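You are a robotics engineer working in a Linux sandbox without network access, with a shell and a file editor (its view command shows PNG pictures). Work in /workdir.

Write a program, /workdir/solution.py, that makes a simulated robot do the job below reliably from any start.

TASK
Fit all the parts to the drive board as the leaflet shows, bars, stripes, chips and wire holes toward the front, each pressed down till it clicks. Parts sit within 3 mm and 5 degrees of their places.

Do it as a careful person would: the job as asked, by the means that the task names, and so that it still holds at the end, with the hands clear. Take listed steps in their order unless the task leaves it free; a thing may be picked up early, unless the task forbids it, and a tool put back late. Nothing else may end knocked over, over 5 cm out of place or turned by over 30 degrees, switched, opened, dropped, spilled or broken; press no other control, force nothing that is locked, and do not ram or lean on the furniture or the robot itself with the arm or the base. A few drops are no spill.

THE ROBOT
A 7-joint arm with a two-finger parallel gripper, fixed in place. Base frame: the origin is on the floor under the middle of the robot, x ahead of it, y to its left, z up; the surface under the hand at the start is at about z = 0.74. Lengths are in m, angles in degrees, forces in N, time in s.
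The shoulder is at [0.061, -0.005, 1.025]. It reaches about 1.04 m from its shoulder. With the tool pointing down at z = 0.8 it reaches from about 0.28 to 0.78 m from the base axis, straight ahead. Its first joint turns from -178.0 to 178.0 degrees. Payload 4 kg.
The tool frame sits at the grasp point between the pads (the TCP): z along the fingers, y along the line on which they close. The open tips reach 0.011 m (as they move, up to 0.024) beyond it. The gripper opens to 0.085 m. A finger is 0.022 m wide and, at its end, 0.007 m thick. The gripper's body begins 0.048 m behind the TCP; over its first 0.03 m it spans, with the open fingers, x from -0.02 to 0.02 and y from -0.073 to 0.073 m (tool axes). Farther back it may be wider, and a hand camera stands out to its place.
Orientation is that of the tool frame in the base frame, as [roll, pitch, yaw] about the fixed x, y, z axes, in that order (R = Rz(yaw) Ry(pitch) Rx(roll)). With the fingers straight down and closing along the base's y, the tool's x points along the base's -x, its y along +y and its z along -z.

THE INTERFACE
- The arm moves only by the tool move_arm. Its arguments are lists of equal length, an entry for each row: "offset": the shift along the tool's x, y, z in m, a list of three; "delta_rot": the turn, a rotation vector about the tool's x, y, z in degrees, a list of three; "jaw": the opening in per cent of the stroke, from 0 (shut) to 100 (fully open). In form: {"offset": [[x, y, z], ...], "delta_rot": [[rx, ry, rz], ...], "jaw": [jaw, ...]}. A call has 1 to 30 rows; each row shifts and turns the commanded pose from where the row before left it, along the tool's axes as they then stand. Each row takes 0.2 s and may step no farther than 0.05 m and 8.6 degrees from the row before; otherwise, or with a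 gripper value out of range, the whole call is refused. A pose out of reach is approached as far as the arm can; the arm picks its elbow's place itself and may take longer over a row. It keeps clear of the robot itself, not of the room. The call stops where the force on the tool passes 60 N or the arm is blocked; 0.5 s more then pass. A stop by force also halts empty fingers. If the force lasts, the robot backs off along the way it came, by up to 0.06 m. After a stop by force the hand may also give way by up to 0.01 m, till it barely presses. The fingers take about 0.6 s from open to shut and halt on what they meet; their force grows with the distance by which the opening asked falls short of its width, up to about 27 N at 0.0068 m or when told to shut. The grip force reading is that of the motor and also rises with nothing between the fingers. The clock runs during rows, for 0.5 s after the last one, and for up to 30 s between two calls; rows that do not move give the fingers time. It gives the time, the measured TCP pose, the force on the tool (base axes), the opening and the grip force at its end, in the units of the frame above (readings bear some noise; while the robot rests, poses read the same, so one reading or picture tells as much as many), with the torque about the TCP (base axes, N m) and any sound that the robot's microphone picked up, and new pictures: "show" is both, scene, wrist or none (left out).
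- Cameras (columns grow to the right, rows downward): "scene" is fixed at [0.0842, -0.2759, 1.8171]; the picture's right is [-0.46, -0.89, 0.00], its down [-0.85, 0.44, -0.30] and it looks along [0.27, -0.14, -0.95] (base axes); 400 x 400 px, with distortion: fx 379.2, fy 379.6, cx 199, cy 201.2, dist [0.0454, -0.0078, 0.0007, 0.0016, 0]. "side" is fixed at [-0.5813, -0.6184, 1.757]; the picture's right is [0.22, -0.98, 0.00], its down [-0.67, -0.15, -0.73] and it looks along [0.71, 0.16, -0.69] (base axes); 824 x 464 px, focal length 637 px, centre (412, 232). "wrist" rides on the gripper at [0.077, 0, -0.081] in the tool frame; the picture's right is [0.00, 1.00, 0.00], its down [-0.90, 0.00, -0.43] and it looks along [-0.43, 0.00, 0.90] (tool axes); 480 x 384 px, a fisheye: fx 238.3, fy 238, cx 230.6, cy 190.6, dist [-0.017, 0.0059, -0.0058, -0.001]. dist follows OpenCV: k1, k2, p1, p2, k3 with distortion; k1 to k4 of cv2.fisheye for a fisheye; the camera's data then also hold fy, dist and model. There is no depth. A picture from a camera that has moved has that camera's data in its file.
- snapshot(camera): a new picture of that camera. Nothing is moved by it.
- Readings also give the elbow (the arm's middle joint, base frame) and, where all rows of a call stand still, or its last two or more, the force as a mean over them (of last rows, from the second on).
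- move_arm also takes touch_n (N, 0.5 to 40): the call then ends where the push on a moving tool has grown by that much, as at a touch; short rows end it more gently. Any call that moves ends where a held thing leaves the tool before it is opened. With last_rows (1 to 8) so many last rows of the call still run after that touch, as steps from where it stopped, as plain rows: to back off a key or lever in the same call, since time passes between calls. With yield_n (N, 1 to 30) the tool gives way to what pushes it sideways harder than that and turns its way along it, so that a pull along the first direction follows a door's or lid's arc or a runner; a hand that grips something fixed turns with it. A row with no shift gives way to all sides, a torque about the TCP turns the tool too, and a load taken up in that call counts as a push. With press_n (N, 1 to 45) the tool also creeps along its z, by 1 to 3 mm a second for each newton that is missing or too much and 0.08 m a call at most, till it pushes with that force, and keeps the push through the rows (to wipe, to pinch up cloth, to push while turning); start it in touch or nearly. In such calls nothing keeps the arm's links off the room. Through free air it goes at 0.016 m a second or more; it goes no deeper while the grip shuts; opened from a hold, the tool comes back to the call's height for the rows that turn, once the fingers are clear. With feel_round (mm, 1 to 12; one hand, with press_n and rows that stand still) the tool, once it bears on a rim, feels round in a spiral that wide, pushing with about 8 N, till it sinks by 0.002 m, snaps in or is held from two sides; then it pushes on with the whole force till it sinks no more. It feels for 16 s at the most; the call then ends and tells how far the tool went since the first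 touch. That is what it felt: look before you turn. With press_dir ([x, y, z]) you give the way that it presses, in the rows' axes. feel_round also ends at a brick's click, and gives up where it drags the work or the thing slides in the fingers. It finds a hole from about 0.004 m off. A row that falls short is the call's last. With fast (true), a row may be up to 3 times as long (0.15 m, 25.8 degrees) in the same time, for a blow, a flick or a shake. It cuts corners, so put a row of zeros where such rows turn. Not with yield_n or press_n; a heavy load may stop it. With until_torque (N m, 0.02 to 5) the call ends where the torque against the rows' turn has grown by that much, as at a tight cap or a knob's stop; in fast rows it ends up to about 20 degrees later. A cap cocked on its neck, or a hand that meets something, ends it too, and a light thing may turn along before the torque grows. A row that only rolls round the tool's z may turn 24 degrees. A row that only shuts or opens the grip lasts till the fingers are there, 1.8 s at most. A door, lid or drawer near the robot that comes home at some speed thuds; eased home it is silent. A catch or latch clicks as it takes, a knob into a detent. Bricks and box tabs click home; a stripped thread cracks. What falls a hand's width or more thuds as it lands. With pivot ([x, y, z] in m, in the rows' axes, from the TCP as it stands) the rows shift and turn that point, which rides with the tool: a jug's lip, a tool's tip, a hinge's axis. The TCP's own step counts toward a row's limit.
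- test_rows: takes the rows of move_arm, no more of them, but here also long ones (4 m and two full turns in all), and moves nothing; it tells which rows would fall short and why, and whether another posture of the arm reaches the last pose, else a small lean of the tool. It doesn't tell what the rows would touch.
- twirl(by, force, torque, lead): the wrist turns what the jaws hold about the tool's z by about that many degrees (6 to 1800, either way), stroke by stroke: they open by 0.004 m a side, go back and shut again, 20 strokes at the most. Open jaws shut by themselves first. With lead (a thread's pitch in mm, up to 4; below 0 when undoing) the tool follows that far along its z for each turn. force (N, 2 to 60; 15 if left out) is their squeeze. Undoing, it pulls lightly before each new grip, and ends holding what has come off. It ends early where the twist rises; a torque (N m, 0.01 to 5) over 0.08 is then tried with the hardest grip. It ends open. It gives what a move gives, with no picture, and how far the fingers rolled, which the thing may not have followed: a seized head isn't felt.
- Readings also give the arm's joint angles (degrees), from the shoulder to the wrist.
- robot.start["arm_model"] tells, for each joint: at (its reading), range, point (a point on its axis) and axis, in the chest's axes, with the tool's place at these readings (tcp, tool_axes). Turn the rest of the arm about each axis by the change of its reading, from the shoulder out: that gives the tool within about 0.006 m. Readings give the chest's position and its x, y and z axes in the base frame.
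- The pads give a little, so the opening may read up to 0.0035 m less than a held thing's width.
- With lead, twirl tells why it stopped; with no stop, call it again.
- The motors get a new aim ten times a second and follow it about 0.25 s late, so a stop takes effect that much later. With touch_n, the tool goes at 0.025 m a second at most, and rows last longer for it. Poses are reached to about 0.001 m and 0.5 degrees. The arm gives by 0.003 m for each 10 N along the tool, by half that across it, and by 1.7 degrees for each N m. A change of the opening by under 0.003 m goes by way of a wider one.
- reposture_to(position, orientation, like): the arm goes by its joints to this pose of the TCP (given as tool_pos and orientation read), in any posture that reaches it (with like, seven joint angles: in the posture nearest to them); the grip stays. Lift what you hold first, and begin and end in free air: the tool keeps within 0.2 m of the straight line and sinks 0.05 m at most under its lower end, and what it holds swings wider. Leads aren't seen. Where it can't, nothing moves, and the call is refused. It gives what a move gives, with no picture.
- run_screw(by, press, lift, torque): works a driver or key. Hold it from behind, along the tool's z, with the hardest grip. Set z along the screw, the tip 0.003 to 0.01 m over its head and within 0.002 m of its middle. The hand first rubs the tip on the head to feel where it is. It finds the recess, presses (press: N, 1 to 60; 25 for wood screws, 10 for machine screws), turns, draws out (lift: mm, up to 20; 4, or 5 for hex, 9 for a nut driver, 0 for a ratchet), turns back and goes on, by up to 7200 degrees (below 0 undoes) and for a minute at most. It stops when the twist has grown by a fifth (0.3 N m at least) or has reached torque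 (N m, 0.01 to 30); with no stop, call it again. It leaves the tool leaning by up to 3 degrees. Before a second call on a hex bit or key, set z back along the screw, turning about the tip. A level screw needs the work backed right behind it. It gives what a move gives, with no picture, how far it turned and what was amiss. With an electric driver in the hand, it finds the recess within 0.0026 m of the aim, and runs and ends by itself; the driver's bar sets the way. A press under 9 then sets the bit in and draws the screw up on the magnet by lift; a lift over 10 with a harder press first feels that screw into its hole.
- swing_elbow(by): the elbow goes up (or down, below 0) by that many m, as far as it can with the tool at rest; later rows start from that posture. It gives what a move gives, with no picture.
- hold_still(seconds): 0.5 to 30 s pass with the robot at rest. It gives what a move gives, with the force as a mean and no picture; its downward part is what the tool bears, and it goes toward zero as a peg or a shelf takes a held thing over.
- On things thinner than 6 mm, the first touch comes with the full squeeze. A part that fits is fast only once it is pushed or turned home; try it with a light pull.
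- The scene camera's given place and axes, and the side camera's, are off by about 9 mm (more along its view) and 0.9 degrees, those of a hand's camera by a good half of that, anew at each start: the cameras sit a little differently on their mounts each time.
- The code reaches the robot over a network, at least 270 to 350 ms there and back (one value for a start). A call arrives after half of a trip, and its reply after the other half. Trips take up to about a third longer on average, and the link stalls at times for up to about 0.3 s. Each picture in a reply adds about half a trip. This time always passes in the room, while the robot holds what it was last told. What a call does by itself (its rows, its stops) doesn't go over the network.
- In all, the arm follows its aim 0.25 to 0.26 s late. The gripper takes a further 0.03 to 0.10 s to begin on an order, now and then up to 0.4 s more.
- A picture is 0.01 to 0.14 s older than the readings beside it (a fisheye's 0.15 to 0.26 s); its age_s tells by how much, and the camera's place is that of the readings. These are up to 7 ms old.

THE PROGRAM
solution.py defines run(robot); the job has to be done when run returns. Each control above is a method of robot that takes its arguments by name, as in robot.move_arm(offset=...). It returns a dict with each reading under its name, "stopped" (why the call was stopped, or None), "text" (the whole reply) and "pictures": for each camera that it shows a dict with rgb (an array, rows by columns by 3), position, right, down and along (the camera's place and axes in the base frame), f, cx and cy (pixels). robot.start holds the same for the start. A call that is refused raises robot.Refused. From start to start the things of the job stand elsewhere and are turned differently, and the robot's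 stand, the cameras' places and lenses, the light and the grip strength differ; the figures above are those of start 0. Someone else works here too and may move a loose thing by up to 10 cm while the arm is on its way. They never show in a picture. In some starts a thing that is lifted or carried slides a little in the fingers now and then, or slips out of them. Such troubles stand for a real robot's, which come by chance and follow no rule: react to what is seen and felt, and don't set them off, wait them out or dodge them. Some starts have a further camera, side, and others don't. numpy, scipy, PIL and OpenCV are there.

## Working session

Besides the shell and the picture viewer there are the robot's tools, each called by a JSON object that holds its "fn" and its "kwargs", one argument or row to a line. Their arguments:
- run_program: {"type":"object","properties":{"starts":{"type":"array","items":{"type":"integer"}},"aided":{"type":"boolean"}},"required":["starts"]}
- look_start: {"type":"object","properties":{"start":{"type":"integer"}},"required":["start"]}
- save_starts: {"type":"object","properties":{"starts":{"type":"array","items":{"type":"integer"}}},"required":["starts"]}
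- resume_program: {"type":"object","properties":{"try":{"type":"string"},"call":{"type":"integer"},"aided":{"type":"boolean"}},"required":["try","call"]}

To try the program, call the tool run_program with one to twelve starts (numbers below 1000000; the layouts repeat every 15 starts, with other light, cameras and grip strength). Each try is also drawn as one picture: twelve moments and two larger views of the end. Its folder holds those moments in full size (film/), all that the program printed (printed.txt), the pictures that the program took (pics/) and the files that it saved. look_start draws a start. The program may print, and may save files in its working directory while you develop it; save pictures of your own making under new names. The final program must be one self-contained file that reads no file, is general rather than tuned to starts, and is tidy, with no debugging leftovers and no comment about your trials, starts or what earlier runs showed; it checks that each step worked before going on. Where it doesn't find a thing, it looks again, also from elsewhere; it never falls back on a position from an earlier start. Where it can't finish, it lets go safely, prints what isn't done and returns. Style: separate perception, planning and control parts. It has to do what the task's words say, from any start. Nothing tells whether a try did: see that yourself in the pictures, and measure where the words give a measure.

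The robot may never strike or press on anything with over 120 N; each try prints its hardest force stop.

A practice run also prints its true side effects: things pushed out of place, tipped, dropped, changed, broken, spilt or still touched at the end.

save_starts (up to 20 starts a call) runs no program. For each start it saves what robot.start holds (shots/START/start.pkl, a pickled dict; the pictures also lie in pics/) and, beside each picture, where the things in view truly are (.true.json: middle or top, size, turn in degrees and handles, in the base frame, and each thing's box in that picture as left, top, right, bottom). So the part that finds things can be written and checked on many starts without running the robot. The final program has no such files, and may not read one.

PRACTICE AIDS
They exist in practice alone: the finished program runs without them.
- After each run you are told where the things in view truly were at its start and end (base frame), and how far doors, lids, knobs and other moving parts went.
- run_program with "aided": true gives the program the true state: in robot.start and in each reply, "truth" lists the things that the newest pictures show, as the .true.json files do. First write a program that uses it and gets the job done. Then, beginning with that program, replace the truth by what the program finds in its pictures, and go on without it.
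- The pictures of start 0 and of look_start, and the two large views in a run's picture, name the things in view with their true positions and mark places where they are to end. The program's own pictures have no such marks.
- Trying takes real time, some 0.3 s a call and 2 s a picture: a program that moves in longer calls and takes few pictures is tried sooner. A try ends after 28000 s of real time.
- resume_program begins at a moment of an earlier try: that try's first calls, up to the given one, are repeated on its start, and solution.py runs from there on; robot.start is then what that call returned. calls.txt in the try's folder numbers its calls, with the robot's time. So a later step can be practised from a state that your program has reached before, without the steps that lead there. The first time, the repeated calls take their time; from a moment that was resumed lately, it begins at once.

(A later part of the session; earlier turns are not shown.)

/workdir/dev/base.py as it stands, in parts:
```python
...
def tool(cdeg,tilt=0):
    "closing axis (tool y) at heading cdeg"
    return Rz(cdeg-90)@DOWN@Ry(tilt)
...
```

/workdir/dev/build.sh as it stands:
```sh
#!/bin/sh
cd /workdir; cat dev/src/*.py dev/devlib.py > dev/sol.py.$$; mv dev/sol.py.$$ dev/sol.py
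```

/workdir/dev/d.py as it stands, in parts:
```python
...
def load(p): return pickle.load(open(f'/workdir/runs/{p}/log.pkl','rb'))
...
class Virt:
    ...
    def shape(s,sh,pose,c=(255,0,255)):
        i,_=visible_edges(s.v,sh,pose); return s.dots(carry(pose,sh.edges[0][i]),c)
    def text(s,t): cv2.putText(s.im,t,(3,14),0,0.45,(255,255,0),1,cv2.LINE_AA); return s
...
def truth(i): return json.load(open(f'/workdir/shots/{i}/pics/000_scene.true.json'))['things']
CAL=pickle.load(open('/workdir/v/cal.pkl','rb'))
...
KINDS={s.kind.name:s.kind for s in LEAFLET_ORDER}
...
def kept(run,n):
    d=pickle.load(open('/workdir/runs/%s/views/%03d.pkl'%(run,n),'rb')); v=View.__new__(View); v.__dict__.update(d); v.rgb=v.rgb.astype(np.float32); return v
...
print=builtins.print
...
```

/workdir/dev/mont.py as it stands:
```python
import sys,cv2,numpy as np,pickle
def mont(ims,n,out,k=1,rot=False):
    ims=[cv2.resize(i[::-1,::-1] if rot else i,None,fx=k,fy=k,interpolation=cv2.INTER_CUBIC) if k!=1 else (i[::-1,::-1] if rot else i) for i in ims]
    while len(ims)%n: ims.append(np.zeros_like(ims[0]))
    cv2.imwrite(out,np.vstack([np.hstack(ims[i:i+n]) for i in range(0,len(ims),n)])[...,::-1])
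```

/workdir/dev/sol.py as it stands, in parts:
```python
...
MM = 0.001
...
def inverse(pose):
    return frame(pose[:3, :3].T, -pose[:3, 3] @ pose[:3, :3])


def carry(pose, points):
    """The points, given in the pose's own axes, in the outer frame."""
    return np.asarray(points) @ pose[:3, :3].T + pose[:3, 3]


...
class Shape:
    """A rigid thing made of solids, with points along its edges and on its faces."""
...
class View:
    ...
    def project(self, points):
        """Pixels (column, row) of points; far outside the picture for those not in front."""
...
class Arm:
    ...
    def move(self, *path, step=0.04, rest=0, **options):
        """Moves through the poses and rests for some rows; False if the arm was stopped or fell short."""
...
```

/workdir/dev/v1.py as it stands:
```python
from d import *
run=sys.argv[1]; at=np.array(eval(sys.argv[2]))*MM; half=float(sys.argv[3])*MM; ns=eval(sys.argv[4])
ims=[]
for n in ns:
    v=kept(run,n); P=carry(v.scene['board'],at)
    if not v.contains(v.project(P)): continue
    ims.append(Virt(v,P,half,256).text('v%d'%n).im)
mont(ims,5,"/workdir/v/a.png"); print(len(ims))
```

View /workdir/v/a.png

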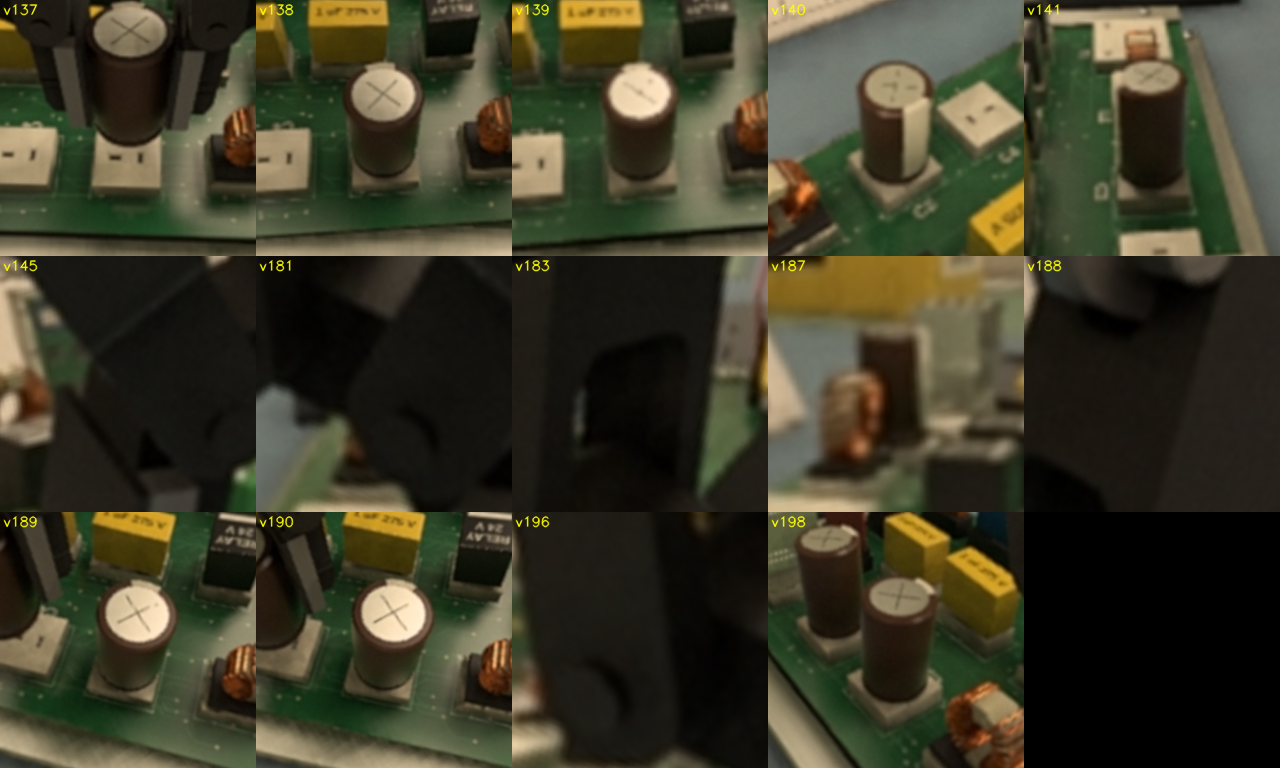

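```bash
cd /workdir; awk '/===== 1 /,/===== 2 /' runs/014_start0/trace.txt | cut -c1-200 | head -24;  awk '/===== 3 /,/===== 5 /' runs/014_start0/trace.txt | cut -c1-220 | head -70
```

```text
 187.5 c95 v19 ===== 1 film capacitor cpu 86
 189.3 c96 v19 unwind [ -29.    59.3   42.4  138.6 -156.8   80.8  147.1] every row is in reach
 206.4 c104 v20 see film capacitor 1 at [265. -74.  33.] tilt 180 flat col 0.76 edge 0.49 top 1182 front inf moved [ 0.1  0.2 -0.3][0.  0.  0.8]
 214.3 c108 v21 see film capacitor 2 at [265. -75.  33.] tilt 180 flat col 0.61 edge 0.55 top 2866 front inf moved [-0.   0.2 -0. ][  0.   -0.  179.4]
 226.9 c113 v22 see film capacitor 3 at [265. -74.  33.] tilt 180 flat col 0.68 edge 0.60 top 4240 front inf moved [ 0.4 -0.1 -0.1][ 0.  -0.  -1.4]
 234.6 c117 v23 see film capacitor 4 at [265. -74.  33.] tilt 180 flat col 0.56 edge 0.58 top 5793 front inf moved [-0.1  0.   0. ][-0.   0.   0.3]
 242.8 c121 v24 see film capacitor 5 at [265. -74.  33.] tilt 180 flat col 0.44 edge 0.56 top 6129 front inf moved [0.2 0.2 0.1][  0.    0.  179.9]
 242.8 c121 v24 plan film capacitor y w15 lean 45>-45 gaps 6.0 6.0 cost 6.8 
 254.1 c126 v25 see film capacitor 6 at [265. -74.  33.] tilt 180 flat col 0.50 edge 0.54 top 5744 front inf moved [-0.1 -0.3  0.1][-0.   0.  -0.1]
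 262.1 c130 v25 grasp False [0.4 0.7 1.1] [-0.3  0.2 -0.3]
 263.7 c131 v25 closed 14.9 15.0 [1.1 0.5 0.7] 27.5
 265.2 c132 v25 lifted 14.7 [ 1.  -0.3 -5.3] []
 270.6 c134 v25 lost stopped in row 13: the held thing left the tool; the commanded pose is now the measured one ['heard: snap'] [ 0.4 -0.3  0.8] 0.0
 296.0 c148 v28 parts 14 of 18 sought ['film capacitor', 'relay', 'red card', 'ring inductor']
 296.0 c148 v28 >> Setback: the film capacitor slipped out of the fingers.
 365.1 c188 v38 parts 15 of 18 sought ['film capacitor', 'relay', 'red card', 'ring inductor']
 462.4 c240 v51 parts 16 of 18 sought ['film capacitor', 'red card', 'ring inductor']
 475.9 c244 v52 see film capacitor 1 at [ 44. -63.   8.] tilt 148 col 0.46 edge 0.00 top 9 front inf moved [-2.5 -4.9 -4.6][-45.   63.4  45.6]
 498.1 c257 v55 parts 16 of 18 sought ['film capacitor', 'red card', 'ring inductor']
 498.1 c257 v55 >> Setback: the film capacitor is not where it was.
 558.9 c297 v65 parts 16 of 18 sought ['film capacitor', 'ring inductor']
 635.0 c349 v78 parts 17 of 18 sought ['film capacitor', 'ring inductor']
 646.7 c353 v79 see film capacitor 1 at [ 66. -69.   9.] tilt 134 col 0.44 edge 0.00 top 13 front inf moved [ 0.6  1.3 -2.9][-118.6  -34.9 -101.3]
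 664.5 c365 v82 parts 16 of 18 sought ['film capacitor', 'ring inductor']
1700.5 c969 v223 ===== 3 blue fuse cpu 307
1708.0 c974 v224 see blue fuse 1 at [-202. -143.    4.] tilt 90 flat col 0.77 edge 0.60 top 2467 front inf moved [-0.1  0.2 -1.3][1.6 1.6 0.1]
1714.7 c978 v225 see blue fuse 2 at [-202. -142.    4.] tilt 90 flat col 0.71 edge 0.58 top 4380 front inf moved [ 0.4 -0.3 -0. ][ 0.   0.  -0.1]
1722.1 c982 v226 see blue fuse 3 at [-203. -142.    4.] tilt 90 flat col 0.74 edge 0.66 top 6718 front inf moved [0.2 0.  0.1][-0.   0.   0.3]
1722.1 c982 v226 plan blue fuse x w28 lean 45>-45 gaps 6.0 2.5 cost 6.5 FINAL
1732.5 c987 v227 see blue fuse 4 at [-203. -142.    4.] tilt 88 col 0.76 edge 0.65 top 9356 front inf moved [-0.1  0.1  0.3][-1.8 -1.5 -0. ]
1739.2 c991 v227 grasp False [-0.6  0.3 -1.2] [ 0.  -0.1 -0.3]
1740.9 c992 v227 closed 28.4 28.0 [-0.1  0.1  0.1] 26.8
1742.3 c993 v227 lifted 28.4 [-0.4 -1.3  0.7] []
1749.4 c997 v228 held 0.86 [-1.3  0.1 -0. ][-0.   0.9  0.2]
1749.4 c997 v228 board seen [-1.1  0.3  0.4][ 0.  -0.   0.2]
1753.8 c1000 v228 down True [ 0.7 -0.3 33. ] [-0.6 -0.4  0.6] []
1762.7 c1001 v228 pressed stopped in row 3: it sank and bears again, or is h [-1.4 -0.6 20.2] [-1.9  1.1  9.2] [] ['the tool went since the first touch: [-0.0022, -0.0002, -0.0125]']
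1768.7 c1006 v229 held 0.66 [-0.9  0.2 -0.1][-0.1  0.4  0.6]
1768.7 c1006 v229 board seen [-0.7 -0.2  0.2][-0.1  0.1  0.2]
1774.7 c1009 v229 down True [ 1.9  0.6 19.8] [-1.   1.2  3. ] []
1779.5 c1010 v229 pressed stopped in row 3: it sank and bears again, or is h [ 2.6 -0.2  9.8] [-0.9  2.2  7.6] [] ['the tool went since the first touch: [0.0003, -0.001, -0.0086]']
1785.4 c1015 v230 held 0.71 [-0.8  0.  -0. ][-0.   1.7 -0.1]
1785.4 c1015 v230 board seen [-0.7  0.7  0.6][-0.1  0.2 -0.1]
1790.3 c1018 v230 down True [1.  0.4 9.1] [ 0.2 -1.1  0.9] []
1807.9 c1019 v230 pressed stopped in row 3: it sank and bears again, or is h [-8.7 -1.3 -2.5] [-0.2  0.3  8.3] [] ['the tool went since the first touch: [-0.0096, -0.0016, -0.011]']
1809.4 c1020 v230 pressed more [-7.9 -1.9 -3.3] [-4.   5.4 17.7] []
1820.7 c1028 v230 left [-0.8 -0.6 -0.2] []
1836.5 c1034 v231 see blue fuse 1 at [ 68. -77.  30.] tilt 90 flat col 0.72 edge 0.49 top 1859 front inf moved [-14.   11.4 -10.3][60.7 66.6  2.4]
1848.3 c1039 v232 see blue fuse 1 at [ 70. -76.  35.] tilt 56 col 0.70 edge 0.46 top 364 front inf moved [-1.  -2.8  4.4][-11.4 -38.6  -3.7]
1854.3 c1043 v233 see blue fuse 2 at [ 68. -75.  32.] tilt 51 col 0.56 edge 0.75 top 3142 front inf moved [ 2.   1.4 -2.9][ 84.4 -99.  100. ]
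1854.3 c1043 v233 unsure 26.94 -9.21 50.75
1854.3 c1043 v233 >> Setback: the blue fuse has not stayed in its socket.
1859.7 c1047 v234 see blue fuse 1 at [ 68. -75.  31.] tilt 50 col 0.70 edge 0.77 top 1346 front inf moved [ 0.1 -0.4 -0.9][-0.8  0.3 -0.2]
1865.2 c1051 v235 see blue fuse 2 at [ 68. -75.  32.] tilt 50 col 0.58 edge 0.74 top 3245 front inf moved [-0.   0.2  1. ][ 0.2 -0.1  0.5]
1865.2 c1051 v235 plan blue fuse x w28 lean -6>45 gaps 6.0 2.5 cost 4.7 FINAL
1873.5 c1056 v236 see blue fuse 3 at [ 68. -75.  32.] tilt 51 col 0.58 edge 0.75 top 4305 front inf moved [-0.1  0.1  0.1][0.5 0.4 0.2]
1880.2 c1060 v236 grasp True [-0.4 -0.5 -4.2] [-0.2  0.2  1. ]
1903.5 c1074 v239 parts 15 of 17 sought ['film capacitor', 'purple card', 'ring inductor']
1903.5 c1074 v239 >> Setback: a finger touched something on the way to the blue fuse.
1914.1 c1078 v240 see blue fuse 1 at [ 68. -76.  32.] tilt 52 col 0.58 edge 0.66 top 1713 front inf moved [-0.4  0.1 -0.1][ 1.1 -0.2 -0.6]
1921.9 c1082 v241 see blue fuse 2 at [ 68. -76.  32.] tilt 52 col 0.54 edge 0.72 top 3244 front inf moved [ 0.2  0.3 -0.2][-0.6  0.6 -0.3]
1921.9 c1082 v241 plan blue fuse x w28 lean 22>-30 gaps 4.0 2.5 cost 5.1 FINAL
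1930.5 c1087 v242 see blue fuse 3 at [ 68. -76.  32.] tilt 51 col 0.56 edge 0.74 top 4050 front inf moved [ 0.1 -0.1  0.1][-0.2 -0.1  0.1]
1937.5 c1091 v242 grasp False [-0.1  0.2  0.4] [0.2 0.  0. ]
1939.2 c1092 v242 closed 28.8 28.0 [ 0.  -0.1 -0.1] 26.9
1940.6 c1093 v242 lifted 28.8 [0.  1.3 0.1] []
1949.8 c1097 v243 held 0.75 [-1.4  0.5  0.1][-0.1 -0.2  0.2]
1949.8 c1097 v243 board seen [ 0.4 -0.3  0.5][-0.1 -0.2 -0.1]
1955.0 c1100 v243 down True [0.  0.7 6.7] [ 0.  -0.7 -1.3] []
1966.0 c1101 v243 pressed stopped in row 3: it sank and bears again, or is h [ 1.2 -1.5 -1.1] [0.4 0.5 7.8] ['heard: snap'] ['the tool went since the first touch: [0.001, -0.0021, -0.0069]', 'heard: snap']
1971.0 c1104 v243 left [ 0.  -0.3  1. ] ['heard: snap']
1971.0 c1104 v243 ===== 4 orange fuse cpu 322
1979.0 c1109 v244 see orange fuse 1 at [328. 132.   4.] tilt 90 flat col 0.91 edge 0.83 top 1900 front inf moved [-0.2  0.5 -0. ][-0.   0.   0.3]
1986.5 c1113 v245 see orange fuse 2 at [327. 132.   4.] tilt 90 flat col 0.84 edge 0.82 top 3130 front inf moved [ 0.   0.  -0.1][ 0.  -0.  -0.1]
1986.5 c1113 v245 plan orange fuse rough w22 lean -30>-30 gaps 6.0 6.0 cost 13.9 
2003.6 c1119 v246 see orange fuse 3 at [327. 132.   4.] tilt 90 flat col 0.84 edge 0.80 top 3482 front inf moved [0. 0. 0.][-0.   0.  -0.1]
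2010.2 c1123 v246 grasp False [ 0.1 -0.6 -0.3] [ 0.1 -0.3 -1.2]
2011.9 c1124 v246 closed 22.1 22.0 [-0.1 -0.   0.5] 26.7
2013.3 c1125 v246 lifted 22.1 [0.2 0.4 0. ] []
2029.6 c1132 v246 put True [-0.3  0.2 -0.1] [0.2 0.5 0.5]
2041.1 c1140 v247 see orange fuse 1 at [-402. -258.    4.] tilt 90 flat col 0.84 edge 0.82 top 2547 front inf moved [-1.3 -0.9  0. ][-0.3  0.  -0.7]
2047.8 c1144 v248 see orange fuse 2 at [-402. -258.    4.] tilt 87 col 0.65 edge 0.81 top 4676 front inf moved [ 0.1 -0.1  0.2][-2.4 -1.8  0.3]
2047.8 c1144 v248 plan orange fuse x w28 lean -42>45 gaps 6.0 2.5 cost 5.0 FINAL
2054.9 c1149 v249 see orange fuse 1 at [-407. -254.    7.] tilt 85 col 0.28 edge 0.35 top 231 front inf moved [6.  0.6 3. ][  0.5 -22.7 -75.5]
2054.9 c1149 v249 >> Setback: the orange fuse lies otherwise than it seemed.
2062.7 c1154 v250 see orange fuse 1 at [-402. -258.    4.] tilt 90 flat col 0.71 edge 0.77 top 2144 front inf moved [-6.2 -0.4 -3.2][ 2.7 22.6 75.8]
2070.7 c1158 v251 see orange fuse 2 at [-402. -258.    4.] tilt 90 flat col 0.76 edge 0.78 top 4634 front inf moved [ 0.2 -0.2  0.1][-0.   0.   0.2]
2070.7 c1158 v251 plan orange fuse x w28 lean -45>45 gaps 6.0 2.5 cost 5.1 FINAL
2080.0 c1163 v252 see orange fuse 1 at [-403. -260.    5.] tilt 70 col 0.26 edge 0.21 top 337 front inf moved [-1.5  1.6  0.7][-13.5 -14.3  -1.4]
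2100.6 c1176 v255 parts 16 of 16 sought ['orange fuse', 'purple card', 'ring inductor']
2100.6 c1176 v255 >> Setback: the orange fuse is not where it was.
2109.3 c1180 v256 see orange fuse 1 at [-403. -259.    4.] tilt 90 flat col 0.83 edge 0.82 top 2577 front inf moved [-0.1  0.5  0.1][-0.   0.  -0.2]
2116.8 c1184 v257 see orange fuse 2 at [-403. -259.    4.] tilt 90 flat col 0.71 edge 0.78 top 4384 front inf moved [-0.1 -0.   0. ][ 0. -0. -0.]
2116.8 c1184 v257 plan orange fuse x w28 lean 45>-45 gaps 6.0 2.5 cost 5.4 FINAL
```

```bash
cd /workdir/dev; sed -n '132,134p' ../runs/014_start0/replies.txt | cut -c1-520; python3 v1.py 014_start0 '(55,-60,40)' 50 '[26,27,28,31,36,52,53,54,55,79,228,229,230,231,232]' 2>&1 | tail -3
```

```text
132 move_arm {'offset': 3, 'delta_rot': 3, 'jaw': 3} t: 265.2 | tool_pos: [0.178, -0.5584, 0.7989] | orientation: [-179.8, -44.2, -73.1] | force: [1.0, -0.3, -5.3] | wrist_torque: [0.35, 0.21, 0.11] | grip_width: 0.0147 | gripper_force: 26.7 | joint angles: [-97.7, 46.9, -22.7, 123.7, -10.6, -32.5, 26.5]
133 test_rows {'offset': 17, 'delta_rot': 17, 'jaw': 17} every row is in reach
134 move_arm {'offset': 29, 'delta_rot': 29, 'jaw': 29} t: 270.6 | tool_pos: [0.3721, -0.3393, 0.8292] | orientation: [137.4, -17.2, -6.7] | force: [1.7, 1.7, 0.3] | wrist_torque: [-0.09, 0.17, -0.18] | grip_width: 0.0 | gripper_force: 20.4 | joint angles: [6.7, 44.7, 44.4, 136.3, -22.9, -20.0, 30.8] | stopped in row 13: the held thing left the tool; the commanded pose is now the measured one
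15
```

View /workdir/v/a.png

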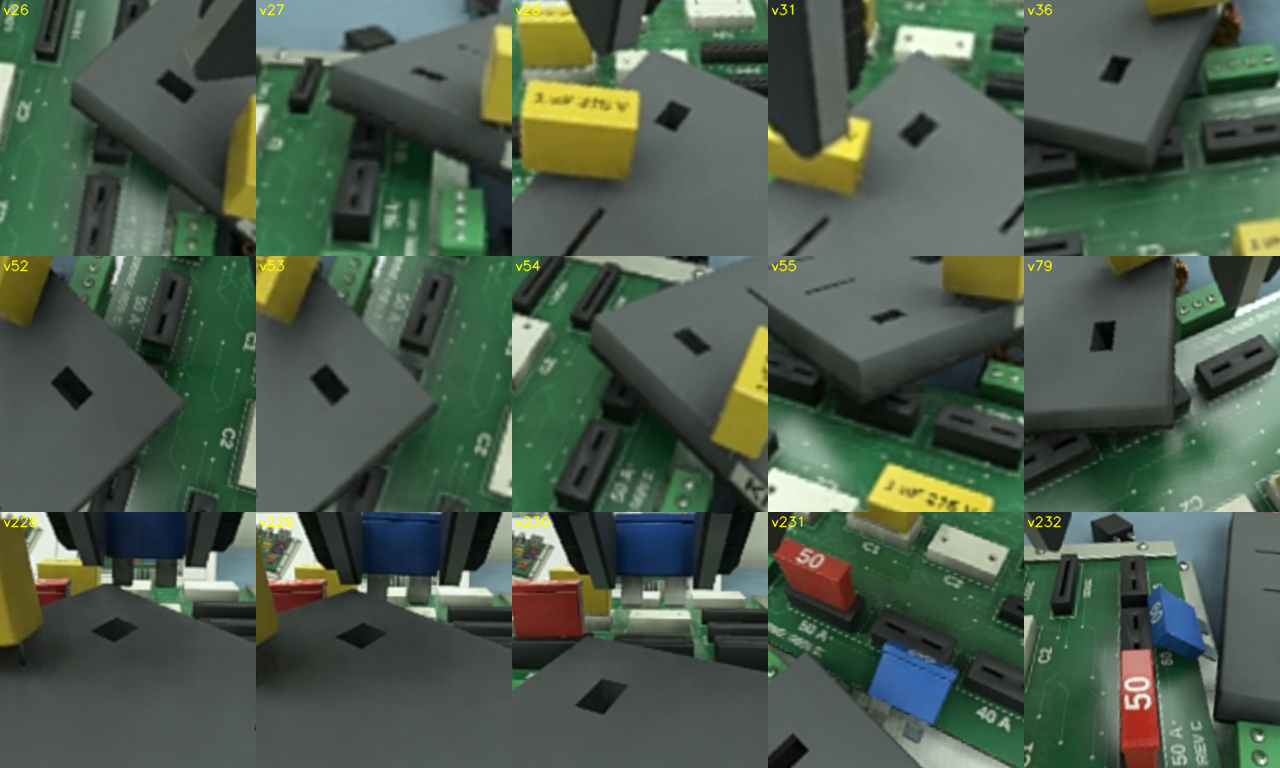

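```bash
cd /workdir/dev; python3 v1.py 014_start0 '(265,-74,30)' 32 '[20,21,22,23,24,25]' 2>&1 | tail -3; grep -h lifted ../runs/01[234]*/trace.txt | awk '{print}' | sed 's/.*lifted//' | tr -d '[]' | awk '{ if ($4<-1.5 || $4>1.5) print}' | cut -c1-60; python3 -c "
from d import *
for i in range(15):
    B=CAL[i][0]
    print(i,[(t['name'][:8],tuple(int(round(x)) for x in carry(inverse(B),t['centre'])/MM),t.get('tilt',0)) for t in truth(i) if t['centre'][2]>0.759])
" 2>&1 | cut -c1-330
```

```text
6
 14.7  1.  -0.3 -5.3 
 44.0  0.   0.4 -2.6 
 37.8  0.1  1.6 -2.5 
 38.0 -0.9  0.1 -1.9 'stops so far: 1'
0 [('film cap', (265, -73, 26), 0), ('four-way', (11, -90, 20), 0), ('red card', (230, 34, 34), 0), ('purple c', (-290, 15, 34), 0), ('round ca', (-327, -144, 24), 0)]
1 [('red card', (239, 38, 34), 0), ('purple c', (-291, 14, 34), 0), ('round ca', (-248, 127, 24), 0)]
2 [('red card', (230, 34, 34), 0), ('purple c', (-284, 33, 34), 0), ('round ca', (-188, -74, 24), 0)]
3 [('red card', (246, 54, 34), 0), ('purple c', (-286, 26, 34), 0), ('power mo', (-283, 88, 23), 0), ('round ca', (-181, 14, 24), 0)]
4 [('red card', (230, 34, 34), 0), ('purple c', (-290, 16, 34), 0), ('round ca', (-262, 140, 24), 0)]
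5 [('red card', (231, 33, 34), 0), ('purple c', (-289, 14, 34), 0), ('round ca', (-404, -50, 24), 0)]
6 [('red card', (245, 31, 34), 0), ('purple c', (-291, 4, 34), 0), ('round ca', (-170, 103, 24), 0)]
7 [('red card', (223, 40, 34), 0), ('purple c', (-291, 14, 34), 0), ('round ca', (-412, 93, 24), 0)]
8 [('red card', (210, 5, 34), 0), ('purple c', (-291, 14, 34), 0), ('round ca', (-191, -138, 24), 0)]
9 [('three-wa', (55, -94, 20), 0), ('red card', (231, 40, 34), 0), ('purple c', (-289, 15, 34), 0)]
10 [('red card', (231, 32, 34), 0), ('purple c', (-270, 6, 34), 0), ('ring ind', (-165, -69, 28), 6), ('round ca', (-404, 92, 24), 0)]
11 [('red card', (232, 33, 34), 0), ('purple c', (-293, 32, 34), 0), ('round ca', (-187, -126, 24), 0)]
12 [('red card', (234, 48, 34), 0), ('purple c', (-290, 16, 34), 0), ('round ca', (-426, 137, 24), 0)]
13 [('red card', (229, 32, 34), 0), ('purple c', (-291, 15, 34), 0)]
14 [('red card', (208, 38, 34), 0), ('purple c', (-289, 17, 34), 0), ('round ca', (-172, -19, 24), 0)]
```

View /workdir/v/a.png

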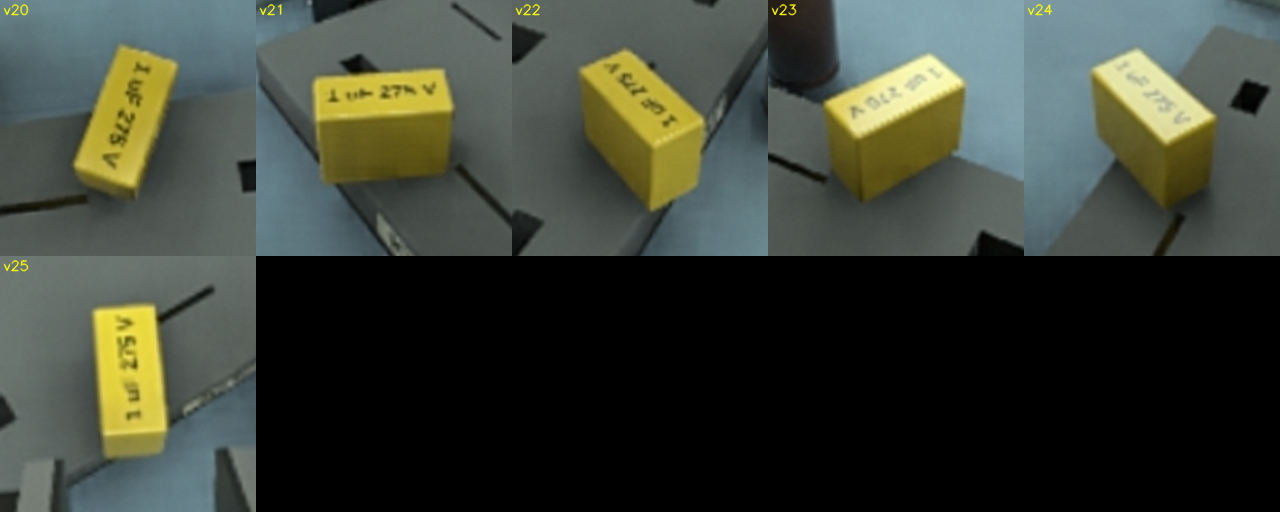

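```bash
cd /workdir/dev; cat > q5.py <<'E'
from d import *
S=pickle.load(open('/workdir/runs/014_start0/state01.pkl','rb'))
T=S['trays']['right']; print(inverse(S['board'])@T)
v=kept('014_start0',25)
for n,p in v.scene['loose']:
    if n=='film capacitor':
        print(carry(inverse(T),carry(p,np.array([[-12,0,0],[12,0,0],[0,0,12]])*MM))/MM)
t=[t for t in truth(0) if t['name'].startswith('film')]; print(t)
ims=[]
for n in (28,31,228,229,27,26,55,36):
    v=kept('014_start0',n); ims.append(v.rgb.astype(np.uint8))
mont(ims[:6],3,'/workdir/v/a.png')
E
python3 q5.py 2>&1 | tail -12 | cut -c1-700
```

```text
[[ 1.     0.     0.     0.291]
 [-0.     1.     0.     0.015]
 [ 0.     0.     1.     0.   ]
 [ 0.     0.     0.     1.   ]]
[[-20.444 -78.502  41.887]
 [-31.835 -99.626  41.887]
 [-26.139 -89.064  29.887]]
[{'name': 'film capacitor', 'centre': [0.183, -0.572, 0.766], 'size': [0.032, 0.015, 0.031], 'yaw': -72.0, 'tilt': 0, 'foot_top_z': [0.751, 0.782], 'box': [266, 229, 279, 242]}, {'name': 'film capacitor', 'centre': [0.365, -0.319, 0.747], 'size': [0.032, 0.015, 0.031], 'yaw': -63.0, 'tilt': 90, 'foot_top_z': [0.74, 0.755], 'box': [156, 215, 171, 230]}]
```

View /workdir/v/a.png

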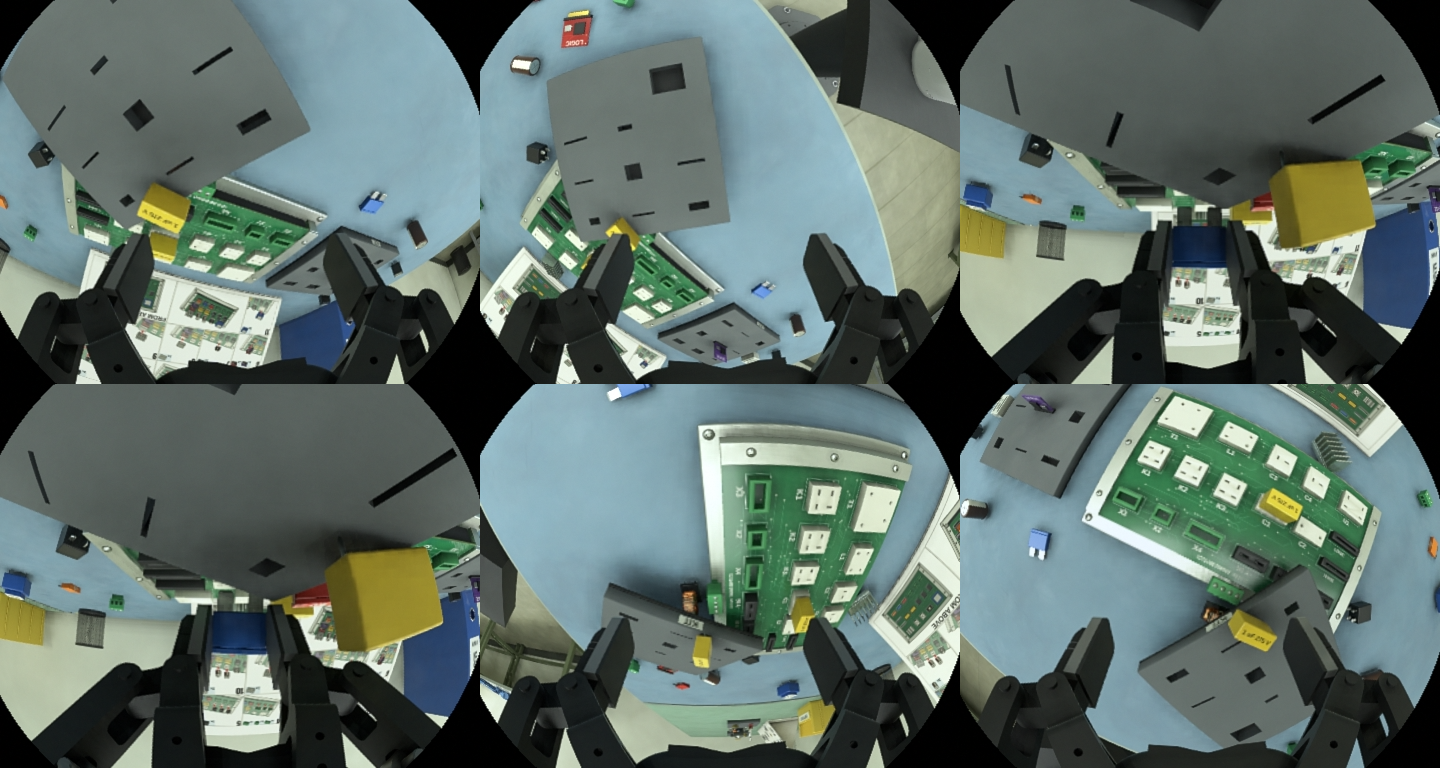

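```bash
cd /workdir
awk '/===== 11 /,/===== 13 /' runs/014_start8/trace.txt | cut -c1-175 | grep -v "board seen" | head -90
```

```text
1269.6 c649 v88 ===== 11 red card cpu 135
1277.3 c654 v89 see red card 1 at [211.   6.  35.] tilt 0 flat col 0.37 edge 0.61 top 4743 front 547 moved [-0.2 -0.1 -0.3][-0.   0.  -0.1]
1283.3 c658 v90 see red card 2 at [211.   6.  35.] tilt 0 flat col 0.35 edge 0.65 top 10121 front 1110 moved [0.1 0.1 0. ][ 0. -0. -0.]
1294.0 c663 v91 see red card 1 at [208. -12.  40.] tilt 46 col 0.22 edge 0.25 top 4330 front 1133 moved [-10.1  15.1   5.1][42.1 17.8 -7.4]
1311.6 c675 v94 parts 7 of 8 sought ['red card', 'purple card']
1311.6 c675 v94 >> Setback: the red card is not where it was.
1320.1 c679 v95 see red card 1 at [211.   6.  35.] tilt 0 flat col 0.38 edge 0.60 top 4798 front 531 moved [-0.  -0.4 -0.3][-0.   0.  -0.4]
1325.8 c683 v96 see red card 2 at [211.   6.  35.] tilt 0 flat col 0.33 edge 0.64 top 9959 front 994 moved [0.  0.3 0. ][ 0.  -0.  -0.3]
1333.3 c687 v97 see red card 1 at [211.   6.  35.] tilt 0 col -0.09 edge 0.75 top 6395 front 870 moved [-0.4  0.1  0.2][0.1 0.  0.1]
1351.0 c699 v100 parts 7 of 8 sought ['red card', 'purple card']
1351.0 c699 v100 >> Setback: the red card is not where it was.
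1358.6 c703 v101 see red card 1 at [211.   6.  35.] tilt 0 flat col 0.36 edge 0.64 top 4626 front 531 moved [ 0.1 -0.4 -0.3][-0.   0.  -0.2]
1364.3 c707 v102 see red card 2 at [211.   6.  35.] tilt 0 flat col 0.34 edge 0.67 top 9908 front 1095 moved [-0.   0.2 -0. ][ 0.  -0.  -0.2]
1372.0 c711 v103 see red card 3 at [211.   6.  35.] tilt 0 flat col 0.26 edge 0.75 top 18290 front 2419 moved [-0.1  0.   0.4][-0.  0. -0.]
1379.4 c715 v104 see red card 4 at [211.   6.  35.] tilt 0 flat col 0.32 edge 0.77 top 23071 front 5259 moved [-0.   0.   0.1][ 0.  -0.   0.1]
1388.8 c719 v105 see red card 1 at [211.   6.  34.] tilt 0 flat col 0.04 edge 0.78 top 7074 front 1186 moved [ 0.4 -0.  -0.5][-0.  0. -0.]
1412.5 c732 v108 parts 7 of 8 sought ['red card', 'purple card']
1412.5 c732 v108 >> Setback: the red card is not where it was.
1419.5 c736 v109 see red card 1 at [211.   6.  35.] tilt 0 flat col 0.57 edge 0.66 top 5912 front 1905 moved [ 0.   0.4 -0.2][-0.   0.   0.1]
1426.9 c740 v110 see red card 2 at [211.   6.  35.] tilt 0 flat col 0.60 edge 0.74 top 13188 front 3190 moved [-0.4 -0.7  0.1][ 0.  -0.  -0.2]
1426.9 c740 v110 plan red card y w2 lean -0>0 gaps 6.0 6.0 cost 1.0 FINAL
1438.1 c745 v111 see red card 3 at [211.   6.  35.] tilt 0 flat col 0.56 edge 0.72 top 15163 front 3748 moved [-0.  0. -0.][-0.  0.  0.]
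1444.8 c749 v111 grasp False [-0.4  0.7 -0.6] [-0.5  0.   0.5]
1446.5 c750 v111 closed 1.5 2.0 [ 0.2 -0.2  0.3] 21.5
1448.0 c751 v111 lifted 1.5 [-1.  -0.1  0. ] []
1453.0 c755 v112 held 0.70 [-1.  -0.5  0. ][-0.1  7.3  0.1]
1458.5 c758 v112 down True [-0.1  0.2  6.3] [-0.4  0.4  0.8] []
1475.9 c759 v112 pressed  [-1.9  0.6  2.2] [-0.6 -0.7  8.1] [] ['the tool went since the first touch: [-0.0019, 0.0007, -0.0038]']
1477.3 c760 v112 pressed more [ 0.7  1.7 -0.3] [-1.  -0.3 17.3] ['heard: snap']
1488.2 c768 v112 left [0.7 0.1 0.4] ['heard: snap']
1488.2 c768 v112 ===== 12 purple card cpu 155
1544.6 c809 v122 parts 7 of 7 sought ['purple card']
1555.0 c813 v123 see purple card 1 at [-290.   15.   35.] tilt 0 flat col 0.76 edge 0.69 top 8269 front 1759 moved [ 0.   0.4 -1.4][ 0.8  0.6 -0.5]
1566.4 c818 v124 see purple card 2 at [-290.   15.   35.] tilt 0 flat col 0.48 edge 0.76 top 17749 front 3948 moved [ 0.  -0.2  0.5][-0.  0.  0.]
1566.4 c818 v124 plan purple card y w2 lean -0>-0 gaps 6.0 6.0 cost 1.0 FINAL
1575.4 c823 v125 see purple card 3 at [-290.   15.   35.] tilt 0 flat col 0.46 edge 0.76 top 19593 front 3568 moved [ 0.1 -0.1 -0. ][ 0.  -0.   0.2]
1582.0 c827 v125 grasp False [ 0.3 -0.3  0.3] [ 0.2  1.1 -0.6]
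1583.8 c828 v125 closed 1.5 2.0 [ 0.1 -0.  -0.1] 21.9
1585.2 c829 v125 lifted 1.5 [ 1.1 -0.6 -0.2] []
1591.9 c833 v126 held 0.71 [-0.   0.7  0. ][ 0.4 14.7 -0.4]
1597.8 c836 v126 down True [0.2 0.6 5.4] [-0.1 -0.6  0.9] []
1615.3 c837 v126 pressed  [1.6 0.7 4. ] [ 0.6 -0.9  7.7] [] ['the tool went since the first touch: [0.0015, -0.0001, -0.0011]']
1620.8 c842 v127 held 0.62 [ 0.1  0.4 -0. ][-0.4  0.8  0.3]
1626.5 c845 v127 down True [ 0.8 -0.3  4.2] [0.5 0.4 0.7] []
1644.0 c846 v127 pressed  [ 1.1 -0.5  2.8] [-1.8  1.3  7.8] [] ['the tool went since the first touch: [-0.0002, 0.0005, -0.0011]']
1645.4 c847 v127 pressed more [ 1.3 -0.6  2.5] [-0.4  5.5 19.4] []
1656.2 c855 v127 left [-0.3  0.3  0.5] []
1664.3 c860 v128 see purple card 1 at [102. -22.  55.] tilt 79 col 0.59 edge 0.22 top 2342 front 1654 moved [0.9 5.7 2.5][ 60.1 -50.8  -3. ]
1682.3 c872 v131 parts 7 of 7 sought ['purple card']
1682.3 c872 v131 >> Setback: the purple card is not where it was.
1691.6 c876 v132 see purple card 1 at [186.  53. -12.] tilt 163 col 0.46 edge 0.20 top 417 front 49 moved [ 0.5 -1.1 -0. ][ 1.7  1.1 -1.1]
1714.7 c889 v135 parts 7 of 7 sought ['purple card']
1714.7 c889 v135 >> Setback: the purple card is not where it was.
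1721.5 c893 v136 see purple card 1 at [101. -22.  57.] tilt 80 col 0.65 edge 0.39 top 4199 front 2297 moved [ 1.5  4.2 -0.6][ 58.5 -54.5   2.9]
1728.6 c897 v137 see purple card 2 at [101. -22.  54.] tilt 78 col 0.53 edge 0.35 top 2109 front 5584 moved [ 0.3  0.6 -3. ][-1.3  1.9 -2.9]
1736.3 c901 v138 see purple card 1 at [104. -21.  56.] tilt 2 col 0.35 edge 0.56 top 8581 front 1523 moved [-1.7 -2.7  2.5][-59.3  53.2   4.1]
1743.7 c905 v139 see purple card 1 at [110. -21.  60.] tilt 100 col 0.58 edge 0.31 top 2009 front 4221 moved [-4.4 -4.1  3.5][-67.3  71.6   2.2]
1762.1 c917 v142 parts 7 of 7 sought ['purple card']
1762.1 c917 v142 >> Setback: the purple card is not where it was.
1772.0 c921 v143 see purple card 1 at [102. -21.  56.] tilt 21 col 0.39 edge 0.40 top 3691 front 1117 moved [0.4 5.2 2.8][ 29.4 -17.2  -2.6]
1778.1 c925 v144 see purple card 1 at [104. -21.  53.] tilt 12 col 0.16 edge 0.40 top 1805 front 451 moved [-1.5 -1.5 -3.1][-6.8  7.  -0. ]
1786.0 c929 v145 see purple card 1 at [102. -22.  54.] tilt 83 col 0.67 edge 0.46 top 2371 front 1755 moved [1.5 2.4 0.9][ 49.6 -52.1   1.2]
1793.9 c933 v146 see purple card 1 at [106. -19.  54.] tilt 90 flat col 0.07 edge 0.58 top 731 front 59 moved [-0.6 -5.4  0.2][ 10.2   5.7 179.3]
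1815.6 c946 v149 parts 6 of 7 sought ['purple card']
1815.6 c946 v149 >> Setback: the purple card is not where it was.
1872.7 c986 v159 parts 7 of 7 sought ['purple card']
1881.3 c990 v160 see purple card 1 at [ 94. -24.  51.] tilt 67 col 0.42 edge 0.28 top 1706 front 1125 moved [ 4.3  6.6 -4.8][-6.3 14.3 -2.6]
1899.5 c1002 v163 parts 6 of 7 sought ['purple card']
1899.5 c1002 v163 >> Setback: the purple card is not where it was.
1957.2 c1042 v173 parts 7 of 7 sought ['purple card']
1966.1 c1046 v174 see purple card 1 at [103. -25.  51.] tilt 11 col 0.48 edge 0.33 top 5518 front 2223 moved [-1.1 -1.8 -0.4][-56.6  66.1   8.6]
1984.2 c1058 v177 parts 7 of 7 sought ['purple card']
1984.2 c1058 v177 >> Setback: the purple card is not where it was.
1992.3 c1062 v178 see purple card 1 at [70.  7. 20.] tilt 91 col 0.00 edge 0.00 top 0 front 0 moved [  7.9   7.  -11.9][ 122.8  -17.9 -121.8]
2009.4 c1074 v181 parts 7 of 7 sought ['purple card']
2009.4 c1074 v181 >> Setback: the purple card is not where it was.
2018.3 c1078 v182 see purple card 1 at [100. -22.  57.] tilt 78 col 0.69 edge 0.36 top 2840 front 2302 moved [ 2.1  4.9 -0.4][ 57.4 -52.8   2.3]
2025.5 c1082 v183 see purple card 1 at [106. -20.  54.] tilt 9 col 0.69 edge 0.60 top 3877 front 2368 moved [-2.6 -5.2 -2.9][-63.9  59.2  -2. ]
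2032.8 c1086 v184 see purple card 2 at [105. -19.  57.] tilt 0 flat col 0.49 edge 0.35 top 9747 front 6302 moved [1.6 0.4 3.5][ 6.5 -6.4  3. ]
2040.4 c1090 v185 see purple card 1 at [102. -16.  58.] tilt 54 col 0.29 edge 0.31 top 5389 front 2162 moved [ 4.  -0.3  0.7][  68.    40.  -155.3]
2058.6 c1102 v188 parts 7 of 7 sought ['purple card']
2058.6 c1102 v188 >> Setback: the purple card is not where it was.
2066.9 c1106 v189 see purple card 1 at [103. -20.  59.] tilt 59 col 0.43 edge 0.41 top 2448 front 1404 moved [-0.9  2.2  1.4][ 44.2 -39.5   7.1]
2074.1 c1110 v190 see purple card 1 at [106. -19.  54.] tilt 8 col 0.70 edge 0.69 top 4418 front 2606 moved [-1.5 -2.4 -4.3][-50.8  43.8  -4.3]
2081.2 c1114 v191 see purple card 2 at [105. -19.  57.] tilt 0 flat col 0.51 edge 0.36 top 9589 front 6712 moved [0.6 0.2 3. ][ 5.4 -5.6  1.4]
2088.9 c1118 v192 see purple card 1 at [105. -20.  54.] tilt 4 col 0.25 edge 0.52 top 5121 front 861 moved [-0.6  0.6 -3.1][-3.7  0.6  3. ]
2097.0 c1122 v193 see purple card 2 at [105. -20.  55.] tilt 8 col 0.39 edge 0.56 top 10501 front 4449 moved [ 0.5 -0.   0.8][-1.1  6.3 -1.6]
2097.0 c1122 v193 plan purple card y w2 lean 8>0 gaps 6.0 6.0 cost 1.0 FINAL
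2106.4 c1127 v194 see purple card 3 at [105. -20.  54.] tilt 10 col 0.39 edge 0.68 top 11968 front 4597 moved [-0.1 -0.2 -0.6][-2.4 -0.5 -1.3]
2112.9 c1131 v194 grasp False [0.  0.6 0.2] [ 0.8  0.  -0.4]
```

```bash
cd /workdir/dev; cat > v2.py <<'E'
from d import *
# crops round a named loose/held part with overlay of the state's pose
run=sys.argv[1]; name=sys.argv[2]; half=float(sys.argv[3])*MM; ns=eval(sys.argv[4]); over=len(sys.argv)>5
ims=[]
for n in ns:
    v=kept(run,n); sc=v.scene
    if sc['load'] and sc['load'][0].startswith(name): k,p=KINDS[sc['load'][0]],v.tool@sc['load'][1]
    else:
        c=[(KINDS[a],b) for a,b in sc['loose'] if a.startswith(name)]
        if not c: continue
        k,p=min(c,key=lambda e:np.linalg.norm(v.project(e[1][:3,3])-v.centre))
    w=Virt(v,carry(p,k.shape.middle),half,256).text('v%d'%n)
    if over: w.shape(k.shape,p)
    ims.append(w.im)
mont(ims,5,'/workdir/v/a.png'); print(len(ims))
E
python3 v2.py 014_start8 red\ card 40 '[89,90,91,97,105]' 2>&1 | tail -3; cp ../v/a.png ../v/b.png; python3 v1.py 014_start8 '(108,-19,52)' 40 '[112,126,127,128,129,130,131,136,137,138,139,143,144,145,146]'; python3 -c "
import cv2,numpy as np
cv2.imwrite('/workdir/v/a.png',np.vstack([cv2.imread('/workdir/v/b.png'),cv2.imread('/workdir/v/a.png')]))"
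```

```text
5
15
```

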